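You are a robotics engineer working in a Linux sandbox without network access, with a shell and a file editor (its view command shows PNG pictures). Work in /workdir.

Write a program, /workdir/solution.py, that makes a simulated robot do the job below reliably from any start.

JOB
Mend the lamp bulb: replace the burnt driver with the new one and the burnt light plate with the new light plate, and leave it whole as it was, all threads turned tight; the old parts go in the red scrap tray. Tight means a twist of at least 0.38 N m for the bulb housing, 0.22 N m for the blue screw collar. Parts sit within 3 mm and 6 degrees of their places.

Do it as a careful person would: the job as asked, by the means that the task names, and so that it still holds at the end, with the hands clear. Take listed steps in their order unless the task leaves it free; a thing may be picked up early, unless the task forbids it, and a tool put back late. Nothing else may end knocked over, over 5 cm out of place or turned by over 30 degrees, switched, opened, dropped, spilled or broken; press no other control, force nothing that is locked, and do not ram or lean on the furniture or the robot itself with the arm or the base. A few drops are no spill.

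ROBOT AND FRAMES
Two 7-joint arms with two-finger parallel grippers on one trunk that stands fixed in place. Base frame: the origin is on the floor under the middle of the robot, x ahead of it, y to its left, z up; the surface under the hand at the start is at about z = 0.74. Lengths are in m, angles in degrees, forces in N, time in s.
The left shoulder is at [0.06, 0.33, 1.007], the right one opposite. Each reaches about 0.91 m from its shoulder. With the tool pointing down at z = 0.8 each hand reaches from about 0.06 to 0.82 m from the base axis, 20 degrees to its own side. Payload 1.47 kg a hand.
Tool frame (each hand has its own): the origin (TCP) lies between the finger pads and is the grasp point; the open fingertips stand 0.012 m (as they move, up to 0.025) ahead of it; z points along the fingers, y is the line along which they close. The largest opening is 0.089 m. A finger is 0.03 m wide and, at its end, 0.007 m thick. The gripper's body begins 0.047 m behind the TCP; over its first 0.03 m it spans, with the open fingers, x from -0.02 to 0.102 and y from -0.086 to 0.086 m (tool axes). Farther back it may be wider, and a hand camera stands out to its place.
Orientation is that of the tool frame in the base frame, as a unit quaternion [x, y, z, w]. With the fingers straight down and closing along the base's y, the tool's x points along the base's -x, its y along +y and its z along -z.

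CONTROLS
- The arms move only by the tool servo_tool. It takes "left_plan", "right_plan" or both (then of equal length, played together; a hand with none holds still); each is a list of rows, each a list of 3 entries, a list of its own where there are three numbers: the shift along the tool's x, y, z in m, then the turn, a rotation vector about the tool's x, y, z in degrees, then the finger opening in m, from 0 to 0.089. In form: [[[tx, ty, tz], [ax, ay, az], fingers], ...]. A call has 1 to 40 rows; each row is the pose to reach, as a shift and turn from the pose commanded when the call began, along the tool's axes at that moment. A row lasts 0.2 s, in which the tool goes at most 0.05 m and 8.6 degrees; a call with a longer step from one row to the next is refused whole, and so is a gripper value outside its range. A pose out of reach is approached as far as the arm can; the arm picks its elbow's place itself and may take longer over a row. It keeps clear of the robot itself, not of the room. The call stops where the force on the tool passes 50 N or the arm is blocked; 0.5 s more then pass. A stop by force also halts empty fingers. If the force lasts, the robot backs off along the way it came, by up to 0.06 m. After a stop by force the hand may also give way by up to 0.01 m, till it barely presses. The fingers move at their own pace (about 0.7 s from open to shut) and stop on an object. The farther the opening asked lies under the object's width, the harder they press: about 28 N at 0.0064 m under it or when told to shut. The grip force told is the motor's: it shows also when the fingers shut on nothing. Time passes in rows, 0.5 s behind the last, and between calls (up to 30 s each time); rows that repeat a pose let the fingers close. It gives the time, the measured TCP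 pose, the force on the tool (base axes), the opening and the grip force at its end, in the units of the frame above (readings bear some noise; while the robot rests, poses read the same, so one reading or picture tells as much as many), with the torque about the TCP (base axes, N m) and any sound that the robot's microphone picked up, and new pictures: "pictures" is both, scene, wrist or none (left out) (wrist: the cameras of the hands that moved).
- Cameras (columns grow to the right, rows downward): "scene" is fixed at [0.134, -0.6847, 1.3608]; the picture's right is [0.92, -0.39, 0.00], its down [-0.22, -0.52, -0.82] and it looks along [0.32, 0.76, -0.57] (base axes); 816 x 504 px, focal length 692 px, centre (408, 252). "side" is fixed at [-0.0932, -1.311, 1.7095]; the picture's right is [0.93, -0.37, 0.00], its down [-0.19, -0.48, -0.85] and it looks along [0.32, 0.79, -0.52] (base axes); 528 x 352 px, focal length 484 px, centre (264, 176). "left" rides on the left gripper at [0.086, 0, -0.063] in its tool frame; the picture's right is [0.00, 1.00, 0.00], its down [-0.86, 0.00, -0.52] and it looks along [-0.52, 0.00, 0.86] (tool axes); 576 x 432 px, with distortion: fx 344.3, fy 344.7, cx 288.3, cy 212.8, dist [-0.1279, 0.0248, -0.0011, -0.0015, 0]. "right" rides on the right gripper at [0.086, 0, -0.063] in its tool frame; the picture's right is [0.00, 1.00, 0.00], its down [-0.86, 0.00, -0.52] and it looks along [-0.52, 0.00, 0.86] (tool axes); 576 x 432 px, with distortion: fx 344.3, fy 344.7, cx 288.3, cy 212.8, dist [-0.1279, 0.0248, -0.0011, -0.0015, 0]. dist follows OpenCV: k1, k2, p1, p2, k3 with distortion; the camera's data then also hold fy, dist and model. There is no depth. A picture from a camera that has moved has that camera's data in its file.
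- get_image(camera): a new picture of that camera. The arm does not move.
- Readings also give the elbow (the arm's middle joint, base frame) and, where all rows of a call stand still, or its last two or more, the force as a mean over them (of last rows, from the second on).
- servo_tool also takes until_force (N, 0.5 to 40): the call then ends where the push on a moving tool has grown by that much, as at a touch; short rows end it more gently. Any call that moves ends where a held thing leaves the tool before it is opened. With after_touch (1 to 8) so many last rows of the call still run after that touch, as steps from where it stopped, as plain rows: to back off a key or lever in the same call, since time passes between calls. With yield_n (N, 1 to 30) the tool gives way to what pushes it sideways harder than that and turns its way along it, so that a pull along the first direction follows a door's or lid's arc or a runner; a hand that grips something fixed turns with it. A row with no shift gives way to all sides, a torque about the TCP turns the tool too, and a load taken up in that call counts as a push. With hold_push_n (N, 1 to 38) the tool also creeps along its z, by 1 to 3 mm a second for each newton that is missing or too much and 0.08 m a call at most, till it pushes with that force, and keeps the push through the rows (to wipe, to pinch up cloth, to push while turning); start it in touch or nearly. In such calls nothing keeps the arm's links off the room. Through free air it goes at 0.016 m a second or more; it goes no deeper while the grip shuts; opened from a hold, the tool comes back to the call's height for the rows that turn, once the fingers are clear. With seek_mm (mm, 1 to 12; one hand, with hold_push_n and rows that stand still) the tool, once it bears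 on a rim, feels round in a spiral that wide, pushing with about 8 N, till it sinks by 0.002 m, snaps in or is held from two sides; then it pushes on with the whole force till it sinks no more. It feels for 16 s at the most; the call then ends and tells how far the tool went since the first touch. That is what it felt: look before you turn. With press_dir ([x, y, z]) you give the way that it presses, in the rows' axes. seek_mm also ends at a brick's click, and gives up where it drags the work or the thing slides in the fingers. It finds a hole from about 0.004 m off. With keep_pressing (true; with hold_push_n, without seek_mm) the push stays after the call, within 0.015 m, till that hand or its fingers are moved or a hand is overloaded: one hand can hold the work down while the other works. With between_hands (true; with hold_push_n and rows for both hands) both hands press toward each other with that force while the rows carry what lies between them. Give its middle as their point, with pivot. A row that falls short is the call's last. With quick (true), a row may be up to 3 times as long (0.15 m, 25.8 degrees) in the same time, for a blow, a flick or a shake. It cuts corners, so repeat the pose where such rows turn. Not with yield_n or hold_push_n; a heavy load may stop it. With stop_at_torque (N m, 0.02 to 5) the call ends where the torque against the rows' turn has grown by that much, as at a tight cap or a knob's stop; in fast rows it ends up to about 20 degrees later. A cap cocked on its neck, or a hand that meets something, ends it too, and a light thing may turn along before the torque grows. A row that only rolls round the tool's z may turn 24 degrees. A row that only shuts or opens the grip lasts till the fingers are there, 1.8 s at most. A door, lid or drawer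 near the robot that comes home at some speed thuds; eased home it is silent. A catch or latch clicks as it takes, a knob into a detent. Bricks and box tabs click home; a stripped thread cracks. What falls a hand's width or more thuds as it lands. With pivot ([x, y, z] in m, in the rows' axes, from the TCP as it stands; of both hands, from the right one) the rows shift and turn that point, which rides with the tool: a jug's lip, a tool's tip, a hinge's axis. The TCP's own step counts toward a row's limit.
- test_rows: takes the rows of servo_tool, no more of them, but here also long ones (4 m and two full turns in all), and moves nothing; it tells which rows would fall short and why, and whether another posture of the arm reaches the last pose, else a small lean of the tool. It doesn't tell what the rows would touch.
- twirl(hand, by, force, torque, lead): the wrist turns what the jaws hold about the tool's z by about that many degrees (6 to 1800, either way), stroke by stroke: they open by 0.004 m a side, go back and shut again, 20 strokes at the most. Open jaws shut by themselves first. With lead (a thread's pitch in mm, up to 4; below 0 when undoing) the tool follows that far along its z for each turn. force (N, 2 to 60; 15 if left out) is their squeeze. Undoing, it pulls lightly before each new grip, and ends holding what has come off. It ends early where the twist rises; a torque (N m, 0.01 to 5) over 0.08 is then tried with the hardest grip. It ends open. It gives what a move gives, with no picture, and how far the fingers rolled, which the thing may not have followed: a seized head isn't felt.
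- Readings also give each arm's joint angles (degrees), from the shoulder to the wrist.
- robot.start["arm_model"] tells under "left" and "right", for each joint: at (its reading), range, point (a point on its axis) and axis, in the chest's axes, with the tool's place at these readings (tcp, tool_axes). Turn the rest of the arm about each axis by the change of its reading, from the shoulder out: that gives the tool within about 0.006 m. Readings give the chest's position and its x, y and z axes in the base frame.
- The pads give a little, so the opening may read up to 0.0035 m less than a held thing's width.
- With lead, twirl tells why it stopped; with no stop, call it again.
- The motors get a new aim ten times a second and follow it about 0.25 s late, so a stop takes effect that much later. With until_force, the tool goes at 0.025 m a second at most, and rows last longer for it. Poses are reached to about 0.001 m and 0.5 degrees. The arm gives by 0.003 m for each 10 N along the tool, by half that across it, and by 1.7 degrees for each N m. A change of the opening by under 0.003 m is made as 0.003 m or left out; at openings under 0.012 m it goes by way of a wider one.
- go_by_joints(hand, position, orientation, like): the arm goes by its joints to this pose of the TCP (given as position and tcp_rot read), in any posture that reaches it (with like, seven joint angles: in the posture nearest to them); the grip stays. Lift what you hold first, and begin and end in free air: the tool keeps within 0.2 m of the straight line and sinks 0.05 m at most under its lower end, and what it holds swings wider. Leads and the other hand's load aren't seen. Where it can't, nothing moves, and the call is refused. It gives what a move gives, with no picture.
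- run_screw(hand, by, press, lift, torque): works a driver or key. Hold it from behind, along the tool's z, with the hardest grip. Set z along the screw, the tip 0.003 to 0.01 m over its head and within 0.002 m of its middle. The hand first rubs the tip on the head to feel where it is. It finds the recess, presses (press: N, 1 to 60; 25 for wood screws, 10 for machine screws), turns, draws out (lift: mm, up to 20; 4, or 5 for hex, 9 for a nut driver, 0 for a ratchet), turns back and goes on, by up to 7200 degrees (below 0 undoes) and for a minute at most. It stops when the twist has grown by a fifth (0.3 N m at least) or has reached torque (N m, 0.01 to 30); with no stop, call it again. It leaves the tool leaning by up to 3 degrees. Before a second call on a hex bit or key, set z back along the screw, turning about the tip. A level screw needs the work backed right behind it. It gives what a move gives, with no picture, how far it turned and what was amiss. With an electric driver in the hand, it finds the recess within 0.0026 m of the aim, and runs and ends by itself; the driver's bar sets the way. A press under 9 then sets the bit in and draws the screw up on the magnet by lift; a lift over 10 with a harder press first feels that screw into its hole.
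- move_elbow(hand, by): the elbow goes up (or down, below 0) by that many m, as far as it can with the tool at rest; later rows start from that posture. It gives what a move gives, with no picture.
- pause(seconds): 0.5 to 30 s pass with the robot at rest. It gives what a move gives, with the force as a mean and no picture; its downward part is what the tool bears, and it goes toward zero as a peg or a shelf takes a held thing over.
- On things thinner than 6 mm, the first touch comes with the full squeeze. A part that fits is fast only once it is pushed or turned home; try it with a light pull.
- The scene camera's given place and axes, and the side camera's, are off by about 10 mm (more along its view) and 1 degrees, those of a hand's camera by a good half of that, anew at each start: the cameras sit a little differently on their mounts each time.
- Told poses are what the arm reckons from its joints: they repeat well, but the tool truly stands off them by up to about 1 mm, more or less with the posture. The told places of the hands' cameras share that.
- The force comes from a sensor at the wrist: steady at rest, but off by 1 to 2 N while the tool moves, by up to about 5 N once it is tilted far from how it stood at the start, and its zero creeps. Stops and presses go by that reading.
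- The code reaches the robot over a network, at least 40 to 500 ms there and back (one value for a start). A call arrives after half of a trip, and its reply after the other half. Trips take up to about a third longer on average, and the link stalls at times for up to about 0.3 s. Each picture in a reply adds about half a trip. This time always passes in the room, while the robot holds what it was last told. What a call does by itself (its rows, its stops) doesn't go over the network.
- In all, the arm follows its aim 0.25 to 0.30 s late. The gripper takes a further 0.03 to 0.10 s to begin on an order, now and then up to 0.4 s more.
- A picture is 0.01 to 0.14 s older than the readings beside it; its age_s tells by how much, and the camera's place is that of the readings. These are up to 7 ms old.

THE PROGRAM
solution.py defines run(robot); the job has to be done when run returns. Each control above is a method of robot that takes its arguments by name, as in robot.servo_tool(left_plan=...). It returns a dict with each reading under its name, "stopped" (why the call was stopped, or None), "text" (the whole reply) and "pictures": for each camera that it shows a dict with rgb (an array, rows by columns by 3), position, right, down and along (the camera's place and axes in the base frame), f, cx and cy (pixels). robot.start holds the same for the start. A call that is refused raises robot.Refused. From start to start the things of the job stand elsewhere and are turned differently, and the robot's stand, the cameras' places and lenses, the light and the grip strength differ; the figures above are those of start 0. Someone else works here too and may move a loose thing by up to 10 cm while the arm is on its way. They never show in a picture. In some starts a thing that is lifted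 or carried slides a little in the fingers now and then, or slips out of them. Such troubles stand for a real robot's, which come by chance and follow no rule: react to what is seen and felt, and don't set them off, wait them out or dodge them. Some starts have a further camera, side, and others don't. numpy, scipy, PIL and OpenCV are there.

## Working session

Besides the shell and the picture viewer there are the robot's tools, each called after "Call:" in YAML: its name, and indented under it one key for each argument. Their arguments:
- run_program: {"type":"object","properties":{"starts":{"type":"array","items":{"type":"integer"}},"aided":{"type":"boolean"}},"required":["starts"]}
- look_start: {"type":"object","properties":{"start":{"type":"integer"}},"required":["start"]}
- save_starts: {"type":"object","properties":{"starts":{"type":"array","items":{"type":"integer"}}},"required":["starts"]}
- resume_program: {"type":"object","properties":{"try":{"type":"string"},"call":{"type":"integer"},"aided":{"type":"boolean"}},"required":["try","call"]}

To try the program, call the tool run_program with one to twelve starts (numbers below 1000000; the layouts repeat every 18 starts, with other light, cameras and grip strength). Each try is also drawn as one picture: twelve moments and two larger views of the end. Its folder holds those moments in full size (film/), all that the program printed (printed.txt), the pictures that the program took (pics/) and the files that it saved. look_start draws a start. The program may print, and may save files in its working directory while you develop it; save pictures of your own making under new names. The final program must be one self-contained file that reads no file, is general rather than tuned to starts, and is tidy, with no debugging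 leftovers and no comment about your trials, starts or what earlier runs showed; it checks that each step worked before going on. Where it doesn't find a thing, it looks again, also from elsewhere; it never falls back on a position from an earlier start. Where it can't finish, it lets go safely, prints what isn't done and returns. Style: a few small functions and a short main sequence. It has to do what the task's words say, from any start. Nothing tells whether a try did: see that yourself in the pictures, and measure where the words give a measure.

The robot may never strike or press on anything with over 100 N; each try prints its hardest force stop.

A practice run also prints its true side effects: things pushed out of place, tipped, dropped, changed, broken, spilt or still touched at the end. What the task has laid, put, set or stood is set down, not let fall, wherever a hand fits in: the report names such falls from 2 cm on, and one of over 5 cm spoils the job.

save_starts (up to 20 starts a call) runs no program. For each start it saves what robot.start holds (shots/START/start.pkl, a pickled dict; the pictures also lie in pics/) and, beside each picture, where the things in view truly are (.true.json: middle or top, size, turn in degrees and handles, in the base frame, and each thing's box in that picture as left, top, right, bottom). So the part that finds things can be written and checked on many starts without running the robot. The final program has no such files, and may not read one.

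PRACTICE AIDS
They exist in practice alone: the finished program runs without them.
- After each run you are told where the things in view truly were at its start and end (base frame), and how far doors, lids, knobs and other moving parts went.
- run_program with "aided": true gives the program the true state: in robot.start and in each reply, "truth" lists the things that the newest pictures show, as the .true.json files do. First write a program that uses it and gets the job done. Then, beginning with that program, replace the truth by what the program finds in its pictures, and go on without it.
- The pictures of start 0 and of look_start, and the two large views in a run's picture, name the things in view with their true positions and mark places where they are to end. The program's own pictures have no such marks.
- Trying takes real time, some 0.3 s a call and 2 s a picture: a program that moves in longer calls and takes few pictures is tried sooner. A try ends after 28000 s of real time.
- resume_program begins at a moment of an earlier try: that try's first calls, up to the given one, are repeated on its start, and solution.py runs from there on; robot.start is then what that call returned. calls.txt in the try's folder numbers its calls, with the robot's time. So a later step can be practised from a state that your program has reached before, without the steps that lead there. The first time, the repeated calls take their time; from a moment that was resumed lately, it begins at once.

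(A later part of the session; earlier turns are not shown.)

View /workdir/runs/022_start50/film.png

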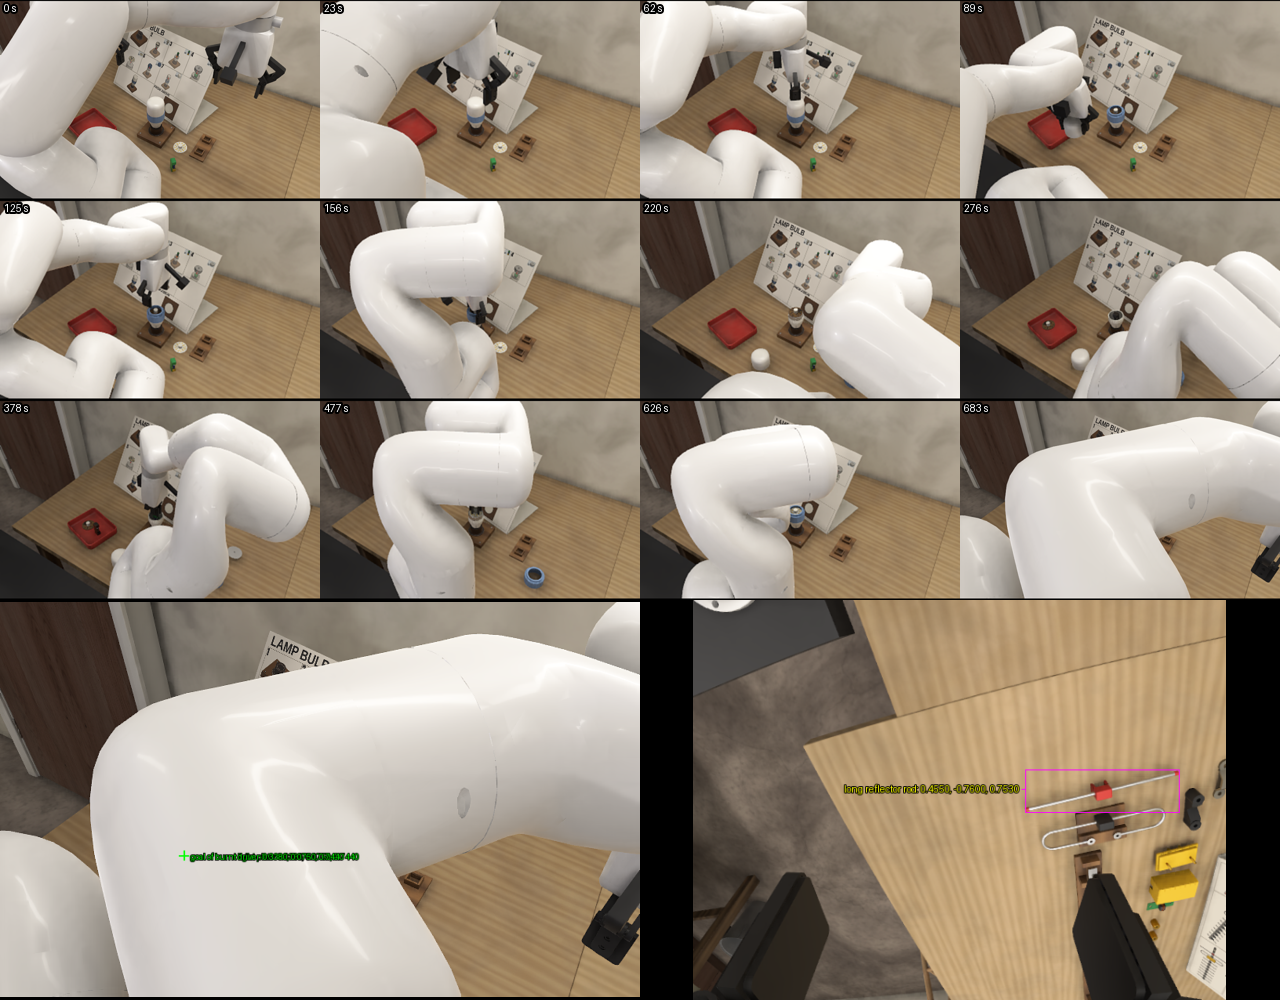

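```bash
cd /workdir && ls runs/022_start50 runs/022_start50/pics runs/022_start50/film && tail -30 runs/022_start50/calls.txt | cut -c1-220
```

```text
runs/022_start50:
calls.txt
film
film.png
pics
printed.txt
solution.py

runs/022_start50/film:
00_0s.png
01_23s.png
02_62s.png
03_89s.png
04_125s.png
05_156s.png
06_220s.png
07_276s.png
08_378s.png
09_477s.png
10_626s.png
11_683s.png

runs/022_start50/pics:
000_left.json
000_left.png
000_right.json
000_right.png
000_scene.json
000_scene.png
000_side.json
000_side.png
013_right.json
013_right.png
015_right.json
015_right.png
018_right.json
018_right.png
024_left.json
024_left.png
027_left.json
027_left.png
030_left.json
030_left.png
037_right.json
037_right.png
055_right.json
055_right.png
127_right.json
127_right.png
143_right.json
143_right.png
151_right.json
151_right.png
161_right.json
161_right.png
179_right.json
179_right.png
186_right.json
186_right.png
189_right.json
189_right.png
191_right.json
191_right.png
193_right.json
193_right.png
197_right.json
197_right.png
223_right.json
223_right.png
249_right.json
249_right.png
275_right.json
275_right.png
334_right.json
334_right.png
369_right.json
369_right.png
295 633.0 s servo_tool
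296 635.1 s servo_tool
297 636.4 s servo_tool
298 639.1 s servo_tool
299 641.5 s servo_tool
300 643.2 s servo_tool
301 644.8 s servo_tool
302 646.6 s servo_tool
303 648.7 s servo_tool
304 650.3 s servo_tool
305 651.6 s servo_tool
306 652.9 s servo_tool
307 654.2 s servo_tool
308 655.5 s servo_tool
309 656.8 s servo_tool
310 658.1 s servo_tool
311 659.5 s servo_tool
312 660.8 s servo_tool
313 662.1 s servo_tool
314 663.4 s servo_tool
315 664.8 s servo_tool
316 666.1 s servo_tool
317 669.5 s servo_tool
318 671.3 s servo_tool
319 671.7 s get_image
320 673.2 s servo_tool
321 675.1 s servo_tool
322 679.8 s servo_tool
323 681.7 s move_elbow
324 683.0 s servo_tool
```

```bash
cd /workdir && cat > tmp/ends.py <<'EOF'
import sys,glob,cv2,numpy as np
run=sys.argv[1]
rows=[]
for d in sorted(glob.glob(f'/workdir/runs/{run}_start*'),key=lambda d:int(d.split('start')[-1])):
    if len(sys.argv)>2 and d.split('start')[-1] not in sys.argv[2:]: continue
    pics=sorted(p for p in glob.glob(d+'/pics/*.png') if not p.split('/')[-1].startswith('000'))
    def red(p):
        im=cv2.imread(p).astype(int); return ((im[...,2]>1.9*im[...,1])&(im[...,2]>60)).mean()
    tray=[p for p in pics[7:] if red(p)>0.05]
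    sel=[tray[-1] if tray else pics[-2],pics[-1]]
    ims=[]
    for p in sel:
        im=cv2.resize(cv2.imread(p),(320,240),interpolation=cv2.INTER_AREA); cv2.putText(im,d.split('_')[-1]+' '+p.split('/')[-1],(3,14),0,0.45,(0,255,255),1); ims.append(im)
    rows.append(np.hstack(ims))
if len(rows)%2: rows.append(rows[0]*0)
cv2.imwrite('/workdir/tmp/a.png',np.vstack([np.hstack(rows[i:i+2]) for i in range(0,len(rows),2)]))
EOF
python tmp/ends.py 022
```

```text
(no output)
```

View /workdir/tmp/a.png

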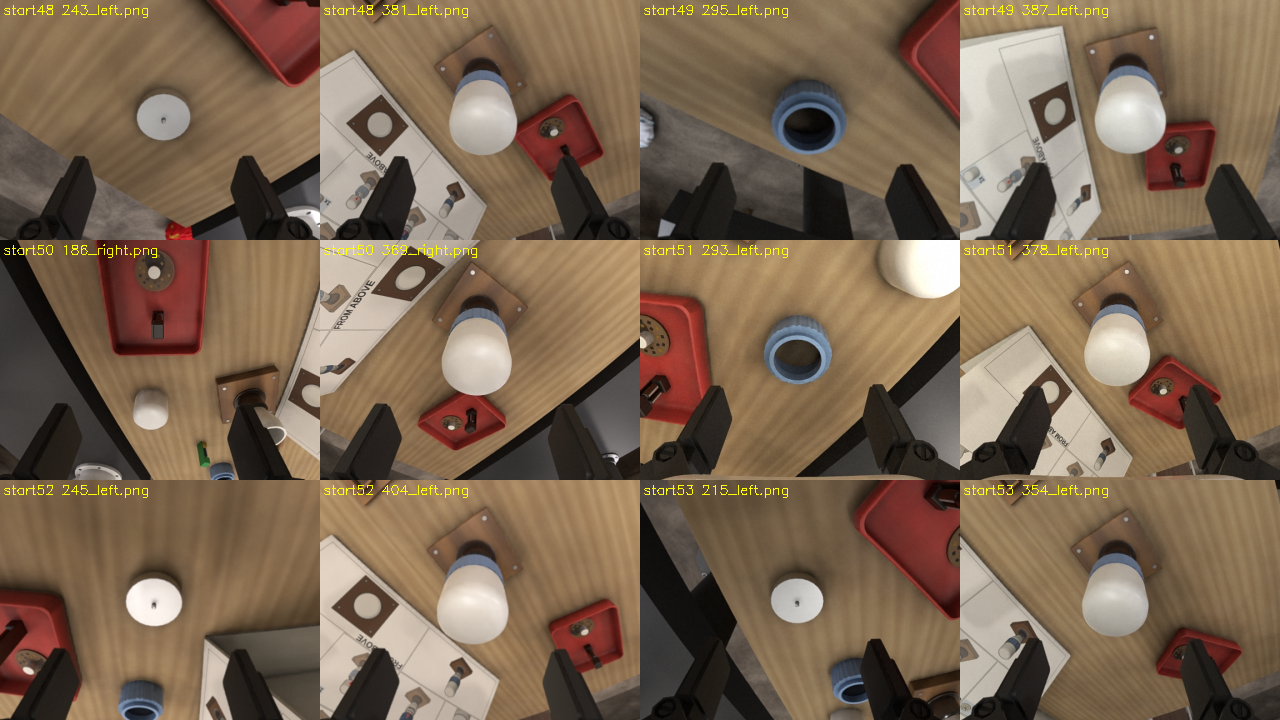

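```bash
cd /workdir && ls runs/022_start52/pics/*.png | tr '\n' ' ' | sed 's#runs/022_start52/pics/##g' && python - <<'EOF'
import glob,cv2,numpy as np
pics=sorted(glob.glob('/workdir/runs/022_start52/pics/*.png'))
pics=[p for p in pics if 245<=int(p.split('/')[-1][:3])<=320][:12]
ims=[]
for p in pics:
    im=cv2.resize(cv2.imread(p),(426,320),interpolation=cv2.INTER_AREA); cv2.putText(im,p.split('/')[-1],(3,14),0,0.5,(0,255,255),1); ims.append(im)
while len(ims)%3: ims.append(ims[0]*0)
cv2.imwrite('/workdir/tmp/a.png',np.vstack([np.hstack(ims[i:i+3]) for i in range(0,len(ims),3)]))
EOF
```

```text
000_left.png 000_right.png 000_scene.png 000_side.png 010_right.png 013_right.png 015_right.png 021_left.png 024_left.png 026_left.png 033_left.png 050_left.png 120_left.png 136_left.png 144_left.png 154_left.png 170_left.png 178_left.png 183_right.png 186_right.png 188_right.png 191_right.png 200_right.png 211_left.png 213_left.png 216_left.png 219_left.png 245_left.png 270_left.png 283_left.png 285_left.png 287_left.png 290_left.png 315_left.png 374_left.png 404_left.png 
```

View /workdir/tmp/a.png

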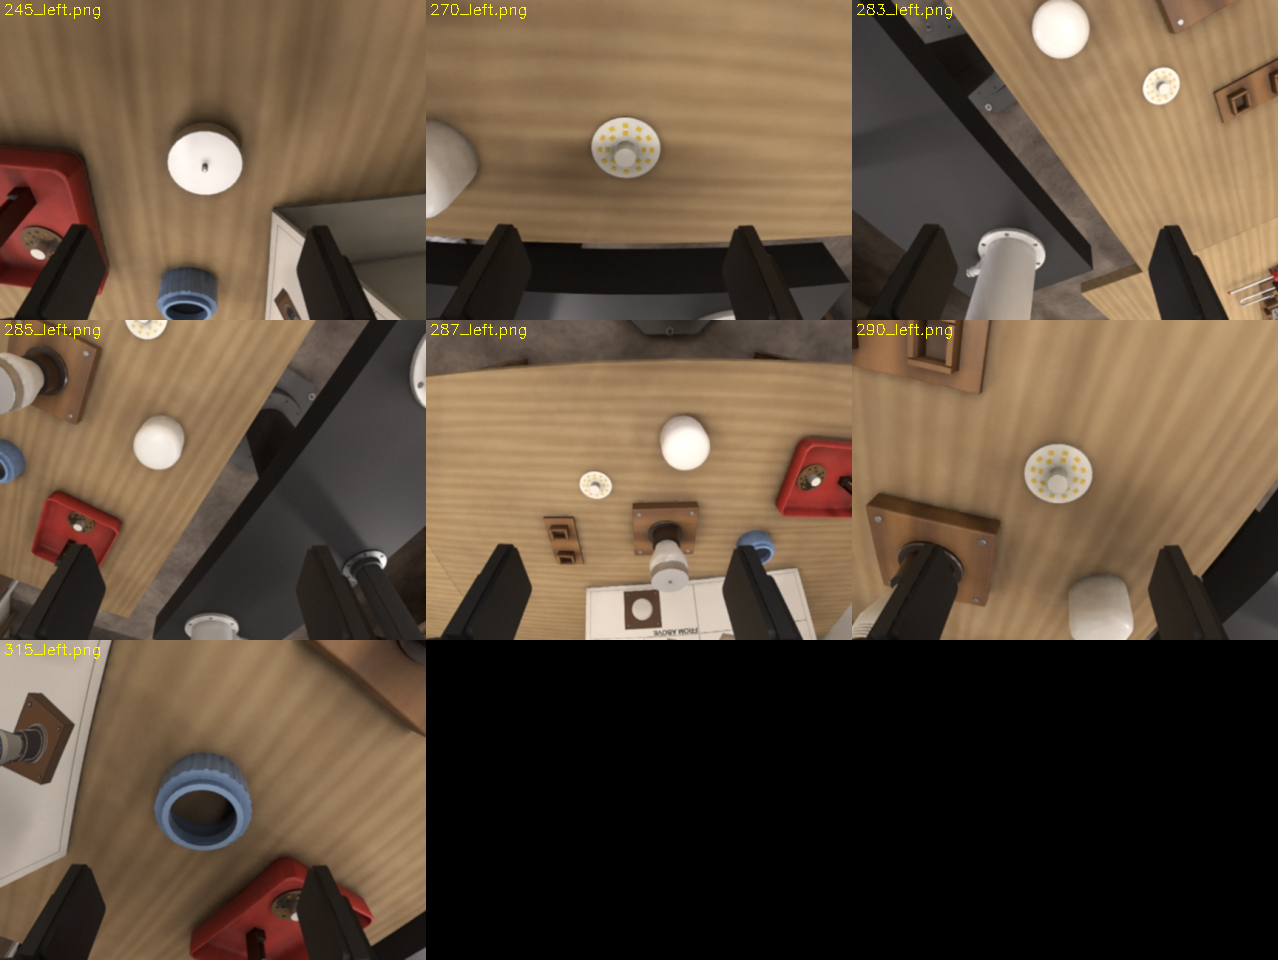

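Call:
run_program:
  starts: [54,55,56,57,58,59,60,61,62,63,64,65]

```text
start 54: the program ran to its end; ended at 646 s after 330 calls; force stops 0; side effects: none; picture: runs/023_start54/film.png
truly, at the start (base frame, m): new driver middle [0.504, -0.166, 0.765], turned -88.0 degrees; new light plate middle [0.371, -0.225, 0.747], turned -137.0 degrees; bulb housing middle [0.445, -0.08, 0.798], turned -90.0 degrees; blue screw collar middle [0.445, -0.08, 0.842], turned -90.0 degrees; white diffuser middle [0.445, -0.08, 0.877], turned -90.0 degrees; bulb scrap top [0.334, 0.086, 0.744], turned -93.0 degrees; leaflet middle [0.653, -0.01, 0.873], turned -81.0 degrees; red scrap tray middle [0.334, 0.086, 0.754], turned -93.0 degrees
truly, at the end (base frame, m): new driver middle [0.445, -0.079, 0.817], turned -90.0 degrees; new light plate middle [0.446, -0.08, 0.854], turned -43.0 degrees; bulb housing middle [0.445, -0.08, 0.798], turned -90.0 degrees; blue screw collar middle [0.445, -0.08, 0.842], turned -67.0 degrees; white diffuser middle [0.445, -0.08, 0.877], turned -8.0 degrees; burnt driver middle [0.334, 0.06, 0.769], turned 90.0 degrees; burnt light plate middle [0.333, 0.113, 0.751], turned 30.0 degrees; bulb scrap top [0.334, 0.086, 0.744], turned -93.0 degrees; long reflector rod middle [0.455, -0.71, 0.753], turned -89.0 degrees; folded dipole middle [0.455, -0.782, 0.76], turned -90.0 degrees
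the diffuser is not where it was
The bulb is mended.

start 55: the program ran to its end; ended at 625 s after 357 calls; force stops 0; side effects: none; picture: runs/023_start55/film.png
truly, at the start (base frame, m): new driver middle [0.467, 0.024, 0.765], turned -158.0 degrees; new light plate middle [0.669, -0.201, 0.747], turned -87.0 degrees; bulb housing middle [0.645, 0.07, 0.798], turned -90.0 degrees; blue screw collar middle [0.645, 0.07, 0.842], turned -90.0 degrees; white diffuser middle [0.645, 0.07, 0.877], turned -90.0 degrees; bulb scrap top [0.524, 0.248, 0.744], turned -112.0 degrees; red scrap tray middle [0.524, 0.248, 0.754], turned -112.0 degrees
truly, at the end (base frame, m): new driver middle [0.645, 0.07, 0.817], turned -91.0 degrees; new light plate middle [0.646, 0.07, 0.854], turned -41.0 degrees; bulb housing middle [0.645, 0.07, 0.798], turned -90.0 degrees; blue screw collar middle [0.645, 0.07, 0.842], turned -105.0 degrees; white diffuser middle [0.645, 0.07, 0.877], turned -24.0 degrees; burnt driver middle [0.515, 0.221, 0.769], turned -105.0 degrees; burnt light plate middle [0.532, 0.276, 0.751], turned -29.0 degrees; bulb scrap top [0.524, 0.248, 0.744], turned -112.0 degrees
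the fingers did not close on the new light plate
The bulb is mended.

start 56: the program ran to its end; ended at 690 s after 357 calls; force stops 0; side effects: none; picture: runs/023_start56/film.png
truly, at the start (base frame, m): new driver middle [0.44, -0.205, 0.765], turned 116.0 degrees; new light plate middle [0.614, -0.293, 0.747], turned 22.0 degrees; bulb housing middle [0.545, -0.03, 0.798], turned -90.0 degrees; blue screw collar middle [0.545, -0.03, 0.842], turned -90.0 degrees; white diffuser middle [0.545, -0.03, 0.877], turned -90.0 degrees; bulb scrap top [0.608, 0.239, 0.744], turned -91.0 degrees; red scrap tray middle [0.608, 0.239, 0.754], turned -91.0 degrees
truly, at the end (base frame, m): new driver middle [0.545, -0.03, 0.817], turned -90.0 degrees; new light plate middle [0.546, -0.031, 0.854], turned 120.0 degrees; bulb housing middle [0.545, -0.03, 0.798], turned -90.0 degrees; blue screw collar middle [0.545, -0.03, 0.842], turned -102.0 degrees; white diffuser middle [0.545, -0.03, 0.877], turned 8.0 degrees; burnt driver middle [0.611, 0.268, 0.769], turned -90.0 degrees; burnt light plate middle [0.607, 0.208, 0.751], turned -44.0 degrees; bulb scrap top [0.608, 0.239, 0.744], turned -91.0 degrees; long reflector rod middle [0.555, -0.66, 0.753], turned -89.0 degrees
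the fingers did not close on the cooling cup
The bulb is mended.

start 57: the program ran to its end; ended at 633 s after 342 calls; force stops 0; side effects: none; picture: runs/023_start57/film.png
truly, at the start (base frame, m): new driver middle [0.563, -0.116, 0.765], turned 44.0 degrees; new light plate middle [0.419, -0.155, 0.747], turned 141.0 degrees; bulb housing middle [0.495, -0.03, 0.798], turned -90.0 degrees; blue screw collar middle [0.495, -0.03, 0.842], turned -90.0 degrees; white diffuser middle [0.495, -0.03, 0.877], turned -90.0 degrees; bulb scrap top [0.491, 0.236, 0.744], turned -103.0 degrees; red scrap tray middle [0.491, 0.236, 0.754], turned -103.0 degrees; leaflet middle [0.78, -0.147, 0.873], turned -77.0 degrees
truly, at the end (base frame, m): new driver middle [0.495, -0.03, 0.817], turned -90.0 degrees; new light plate middle [0.496, -0.03, 0.854], turned -96.0 degrees; bulb housing middle [0.495, -0.03, 0.798], turned -90.0 degrees; blue screw collar middle [0.495, -0.03, 0.842], turned -32.0 degrees; white diffuser middle [0.495, -0.03, 0.877], turned 6.0 degrees; burnt driver middle [0.496, 0.267, 0.769], turned -90.0 degrees; burnt light plate middle [0.49, 0.207, 0.751], turned -44.0 degrees; bulb scrap top [0.491, 0.236, 0.744], turned -103.0 degrees; long reflector rod middle [0.505, -0.66, 0.753], turned -89.0 degrees; folded dipole middle [0.505, -0.732, 0.76], turned -90.0 degrees
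The bulb is mended.

start 58: the program ran to its end; ended at 676 s after 361 calls; force stops 0; side effects: none; picture: runs/023_start58/film.png
truly, at the start (base frame, m): new driver middle [0.637, -0.21, 0.765], turned 44.0 degrees; new light plate middle [0.761, 0.078, 0.747], turned 148.0 degrees; bulb housing middle [0.645, 0.07, 0.798], turned -90.0 degrees; blue screw collar middle [0.645, 0.07, 0.842], turned -90.0 degrees; white diffuser middle [0.645, 0.07, 0.877], turned -90.0 degrees; bulb scrap top [0.559, 0.242, 0.744], turned -88.0 degrees; red scrap tray middle [0.559, 0.242, 0.754], turned -88.0 degrees
truly, at the end (base frame, m): new driver middle [0.645, 0.07, 0.817], turned -90.0 degrees; new light plate middle [0.645, 0.07, 0.854], turned -146.0 degrees; bulb housing middle [0.645, 0.07, 0.798], turned -90.0 degrees; blue screw collar middle [0.645, 0.07, 0.842], turned -34.0 degrees; white diffuser middle [0.645, 0.07, 0.877], turned -25.0 degrees; burnt driver middle [0.556, 0.273, 0.769], turned -75.0 degrees; burnt light plate middle [0.564, 0.212, 0.751], turned -44.0 degrees; bulb scrap top [0.559, 0.242, 0.744], turned -88.0 degrees
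The bulb is mended.

start 59: the program ran to its end; ended at 570 s after 334 calls; force stops 0; side effects: none; picture: runs/023_start59/film.png
truly, at the start (base frame, m): new driver middle [0.389, -0.235, 0.747], turned -71.0 degrees; new light plate middle [0.494, 0.057, 0.747], turned -33.0 degrees; bulb housing middle [0.445, -0.03, 0.798], turned -90.0 degrees; blue screw collar middle [0.445, -0.03, 0.842], turned -90.0 degrees; white diffuser middle [0.445, -0.03, 0.877], turned -90.0 degrees; bulb scrap top [0.486, 0.259, 0.744], turned -57.0 degrees; red scrap tray middle [0.486, 0.259, 0.754], turned -57.0 degrees; leaflet middle [0.702, -0.024, 0.873], turned -93.0 degrees
truly, at the end (base frame, m): new driver middle [0.445, -0.03, 0.817], turned -90.0 degrees; new light plate middle [0.445, -0.03, 0.854], turned -91.0 degrees; bulb housing middle [0.445, -0.03, 0.798], turned -90.0 degrees; blue screw collar middle [0.445, -0.03, 0.842], turned -5.0 degrees; white diffuser middle [0.445, -0.03, 0.877], turned -43.0 degrees; burnt driver middle [0.47, 0.283, 0.769], turned -60.0 degrees; burnt light plate middle [0.502, 0.233, 0.751], turned -45.0 degrees; bulb scrap top [0.486, 0.259, 0.744], turned -57.0 degrees; long reflector rod middle [0.455, -0.66, 0.753], turned -89.0 degrees; folded dipole middle [0.455, -0.732, 0.76], turned -90.0 degrees
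The bulb is mended.

start 60: the program ran to its end; ended at 598 s after 334 calls; force stops 0; side effects: none; picture: runs/023_start60/film.png
truly, at the start (base frame, m): new driver middle [0.547, -0.11, 0.765], turned -117.0 degrees; new light plate middle [0.523, -0.179, 0.747], turned -50.0 degrees; bulb housing middle [0.645, 0.07, 0.798], turned -90.0 degrees; blue screw collar middle [0.645, 0.07, 0.842], turned -90.0 degrees; white diffuser middle [0.645, 0.07, 0.877], turned -90.0 degrees; bulb scrap top [0.722, 0.222, 0.744], turned -54.0 degrees; red scrap tray middle [0.722, 0.222, 0.754], turned -54.0 degrees
truly, at the end (base frame, m): new driver middle [0.645, 0.07, 0.817], turned -90.0 degrees; new light plate middle [0.645, 0.069, 0.854], turned 66.0 degrees; bulb housing middle [0.645, 0.07, 0.798], turned -90.0 degrees; blue screw collar middle [0.645, 0.07, 0.842], turned -18.0 degrees; white diffuser middle [0.645, 0.07, 0.877], turned -9.0 degrees; burnt driver middle [0.707, 0.246, 0.769], turned -60.0 degrees; burnt light plate middle [0.736, 0.192, 0.751], turned -40.0 degrees; bulb scrap top [0.722, 0.222, 0.744], turned -54.0 degrees
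The bulb is mended.

start 61: the program ran to its end; ended at 721 s after 353 calls; force stops 0; side effects: none; picture: runs/023_start61/film.png
truly, at the start (base frame, m): new driver middle [0.642, -0.153, 0.765], turned -9.0 degrees; new light plate middle [0.478, -0.284, 0.747], turned -4.0 degrees; bulb housing middle [0.545, -0.08, 0.798], turned -90.0 degrees; blue screw collar middle [0.545, -0.08, 0.842], turned -90.0 degrees; white diffuser middle [0.545, -0.08, 0.877], turned -90.0 degrees; bulb scrap top [0.422, 0.136, 0.744], turned -111.0 degrees; red scrap tray middle [0.422, 0.136, 0.754], turned -111.0 degrees
truly, at the end (base frame, m): new driver middle [0.545, -0.08, 0.817], turned -90.0 degrees; new light plate middle [0.546, -0.08, 0.854], turned 97.0 degrees; bulb housing middle [0.545, -0.08, 0.798], turned -90.0 degrees; blue screw collar middle [0.545, -0.08, 0.842], turned -155.0 degrees; white diffuser middle [0.545, -0.08, 0.877], turned 27.0 degrees; bulb scrap top [0.422, 0.136, 0.744], turned -111.0 degrees
the fingers did not close on the new light plate
The bulb is mended.

start 62: the program ran to its end; ended at 703 s after 366 calls; force stops 0; side effects: none; picture: runs/023_start62/film.png
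truly, at the start (base frame, m): new driver middle [0.504, -0.033, 0.765], turned 89.0 degrees; new light plate middle [0.578, -0.236, 0.747], turned 73.0 degrees; bulb housing middle [0.595, 0.02, 0.798], turned -90.0 degrees; blue screw collar middle [0.595, 0.02, 0.842], turned -90.0 degrees; white diffuser middle [0.595, 0.02, 0.877], turned -90.0 degrees; bulb scrap top [0.611, 0.228, 0.744], turned -112.0 degrees; red scrap tray middle [0.611, 0.228, 0.754], turned -112.0 degrees
truly, at the end (base frame, m): new driver middle [0.595, 0.021, 0.817], turned -90.0 degrees; new light plate middle [0.596, 0.02, 0.854], turned -97.0 degrees; bulb housing middle [0.595, 0.02, 0.798], turned -90.0 degrees; blue screw collar middle [0.595, 0.02, 0.842], turned -59.0 degrees; white diffuser middle [0.595, 0.02, 0.877], turned 45.0 degrees; burnt driver middle [0.6, 0.198, 0.769], turned -105.0 degrees; burnt light plate middle [0.623, 0.255, 0.751], turned -45.0 degrees; bulb scrap top [0.611, 0.228, 0.744], turned -112.0 degrees
The bulb is mended.

start 63: the program ran to its end; ended at 704 s after 390 calls; force stops 0; side effects: none; picture: runs/023_start63/film.png
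truly, at the start (base frame, m): new driver middle [0.516, 0.019, 0.765], turned 122.0 degrees; new light plate middle [0.416, -0.13, 0.747], turned -22.0 degrees; bulb housing middle [0.545, -0.08, 0.798], turned -90.0 degrees; blue screw collar middle [0.545, -0.08, 0.842], turned -90.0 degrees; white diffuser middle [0.545, -0.08, 0.877], turned -90.0 degrees; bulb scrap top [0.521, 0.152, 0.744], turned -114.0 degrees; red scrap tray middle [0.521, 0.152, 0.754], turned -114.0 degrees
truly, at the end (base frame, m): new driver middle [0.545, -0.08, 0.817], turned -90.0 degrees; new light plate middle [0.546, -0.08, 0.854], turned 59.0 degrees; bulb housing middle [0.545, -0.08, 0.798], turned -90.0 degrees; blue screw collar middle [0.545, -0.08, 0.842], turned -104.0 degrees; white diffuser middle [0.545, -0.08, 0.877], turned 50.0 degrees; burnt driver middle [0.509, 0.123, 0.769], turned -105.0 degrees; burnt light plate middle [0.532, 0.18, 0.751], turned -44.0 degrees; bulb scrap top [0.521, 0.152, 0.744], turned -114.0 degrees
the new driver did not go in
The bulb is mended.

start 64: the program ran to its end; ended at 753 s after 374 calls; force stops 0; side effects: none; picture: runs/023_start64/film.png
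truly, at the start (base frame, m): new driver middle [0.299, -0.183, 0.765], turned -92.0 degrees; new light plate middle [0.571, -0.301, 0.747], turned 133.0 degrees; bulb housing middle [0.495, -0.03, 0.798], turned -90.0 degrees; blue screw collar middle [0.495, -0.03, 0.842], turned -90.0 degrees; white diffuser middle [0.495, -0.03, 0.877], turned -90.0 degrees; bulb scrap top [0.477, 0.146, 0.744], turned -59.0 degrees; red scrap tray middle [0.477, 0.146, 0.754], turned -59.0 degrees; leaflet middle [0.755, -0.086, 0.873], turned -88.0 degrees
truly, at the end (base frame, m): new driver middle [0.495, -0.03, 0.817], turned -90.0 degrees; new light plate middle [0.496, -0.03, 0.854], turned -46.0 degrees; bulb housing middle [0.495, -0.03, 0.798], turned -90.0 degrees; blue screw collar middle [0.495, -0.03, 0.842], turned -58.0 degrees; white diffuser middle [0.495, -0.03, 0.877], turned 5.0 degrees; burnt driver middle [0.456, 0.182, 0.769], turned -45.0 degrees; burnt light plate middle [0.493, 0.118, 0.751], turned -45.0 degrees; bulb scrap top [0.477, 0.146, 0.744], turned -59.0 degrees; long reflector rod middle [0.505, -0.66, 0.753], turned -89.0 degrees; folded dipole middle [0.505, -0.732, 0.76], turned -90.0 degrees
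the fingers did not close on the new light plate
The bulb is mended.

start 65: the program ran to its end; ended at 735 s after 340 calls; force stops 0; side effects: none; picture: runs/023_start65/film.png
truly, at the start (base frame, m): new driver middle [0.557, 0.036, 0.765], turned 39.0 degrees; new light plate middle [0.353, -0.132, 0.747], turned 174.0 degrees; bulb housing middle [0.495, -0.08, 0.798], turned -90.0 degrees; blue screw collar middle [0.495, -0.08, 0.842], turned -90.0 degrees; white diffuser middle [0.495, -0.08, 0.877], turned -90.0 degrees; bulb scrap top [0.406, 0.096, 0.744], turned -106.0 degrees; red scrap tray middle [0.406, 0.096, 0.754], turned -106.0 degrees; leaflet middle [0.701, 0.014, 0.873], turned -88.0 degrees
truly, at the end (base frame, m): new driver middle [0.495, -0.08, 0.817], turned -90.0 degrees; new light plate middle [0.495, -0.08, 0.854], turned 145.0 degrees; bulb housing middle [0.495, -0.08, 0.798], turned -90.0 degrees; blue screw collar middle [0.495, -0.08, 0.842], turned 23.0 degrees; white diffuser middle [0.495, -0.08, 0.877], turned 45.0 degrees; burnt driver middle [0.399, 0.07, 0.769], turned 75.0 degrees; burnt light plate middle [0.415, 0.124, 0.751], turned 16.0 degrees; bulb scrap top [0.406, 0.096, 0.744], turned -106.0 degrees; long reflector rod middle [0.505, -0.71, 0.753], turned -89.0 degrees
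The bulb is mended.
```

```bash
cd /workdir && python - <<'EOF'
import glob,cv2,numpy as np
ims=[]
for d in sorted(glob.glob('/workdir/runs/023_start*')):
    p=sorted(glob.glob(d+'/pics/*.png'))[-1]
    im=cv2.resize(cv2.imread(p),(384,288),interpolation=cv2.INTER_AREA); cv2.putText(im,d.split('_')[-1],(3,14),0,0.5,(0,255,255),1); ims.append(im)
cv2.imwrite('/workdir/tmp/a.png',np.vstack([np.hstack(ims[i:i+4]) for i in range(0,len(ims),4)]))
EOF
for s in 55 56 61 63 64; do ls runs/023_start$s/pics/*.png | sed 's#.*/##; s/.png//' | tr '\n' ' '; echo; done
```

```text
000_left 000_right 000_scene 000_side 010_right 013_right 015_right 021_left 024_left 026_left 033_left 049_left 118_left 135_left 143_left 153_left 169_left 177_left 179_left 181_left 183_left 187_left 213_left 241_right 251_right 254_right 256_right 259_right 268_right 281_left 305_left 364_left 398_left 
000_left 000_right 000_scene 000_side 011_right 013_right 016_right 022_left 025_left 027_left 034_left 052_left 122_left 138_left 146_left 156_left 172_left 180_left 182_left 184_left 186_left 190_left 215_left 226_left 229_left 231_left 235_left 262_right 271_right 284_left 309_left 364_left 401_left 
000_left 000_right 000_scene 000_side 011_right 013_right 016_right 023_left 025_left 028_left 035_right 053_right 125_right 141_right 149_right 159_right 175_right 183_right 185_right 187_right 190_right 193_right 202_right 211_right 213_right 215_right 218_right 245_right 269_right 280_right 282_right 284_right 289_right 316_right 369_right 398_right 
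000_left 000_right 000_scene 000_side 010_right 013_right 015_right 021_left 024_left 026_left 033_left 050_left 120_left 137_left 145_left 155_left 171_left 179_left 185_right 187_right 189_right 193_right 202_right 213_left 216_left 218_left 221_left 241_left 251_left 253_left 255_left 258_left 260_left 262_left 266_left 291_left 315_left 341_left 400_left 435_left 
000_left 000_right 000_scene 000_side 011_right 013_right 016_right 022_left 025_left 028_left 035_left 053_left 123_left 140_left 148_left 158_left 174_left 176_left 184_left 186_left 188_left 191_left 194_left 219_left 247_right 255_right 269_left 279_left 281_left 284_left 287_left 295_left 305_left 330_left 388_left 421_left 
```

View /workdir/tmp/a.png

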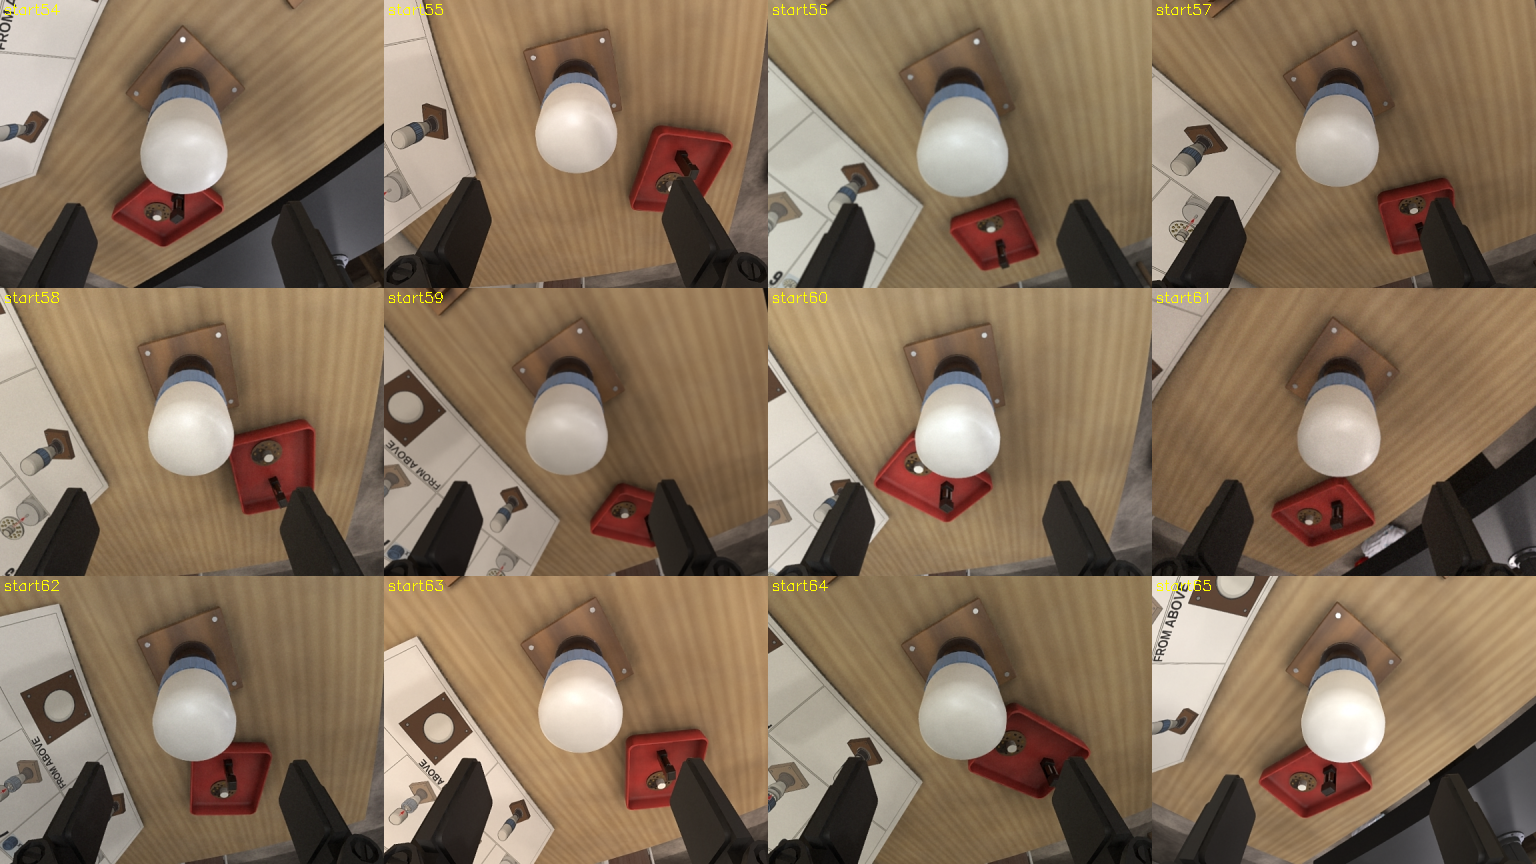

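```bash
cd /workdir && python - <<'EOF'
import glob,cv2,numpy as np
sel={55:'241_right 251_right 254_right 256_right 259_right',56:'215_left 226_left 229_left 231_left 235_left',61:'269_right 280_right 282_right 284_right 289_right',64:'269_left 279_left 281_left 284_left 287_left',63:'221_left 241_left 251_left 253_left 266_left'}
rows=[]
for s,n in sel.items():
    ims=[]
    for k in n.split():
        im=cv2.resize(cv2.imread(f'/workdir/runs/023_start{s}/pics/{k}.png'),(320,240),interpolation=cv2.INTER_AREA); cv2.putText(im,f'{s} {k}',(3,14),0,0.5,(0,255,255),1); ims.append(im)
    rows.append(np.hstack(ims))
cv2.imwrite('/workdir/tmp/a.png',np.vstack(rows))
EOF
for s in 54 55 56 61 63 64; do cat runs/023_start$s/printed.txt; done; cmp solution.py runs/023_start65/solution.py && echo same
```

```text
the diffuser is not where it was
The bulb is mended.
the fingers did not close on the new light plate
The bulb is mended.
the fingers did not close on the cooling cup
The bulb is mended.
the fingers did not close on the new light plate
The bulb is mended.
the new driver did not go in
The bulb is mended.
the fingers did not close on the new light plate
The bulb is mended.
same
```

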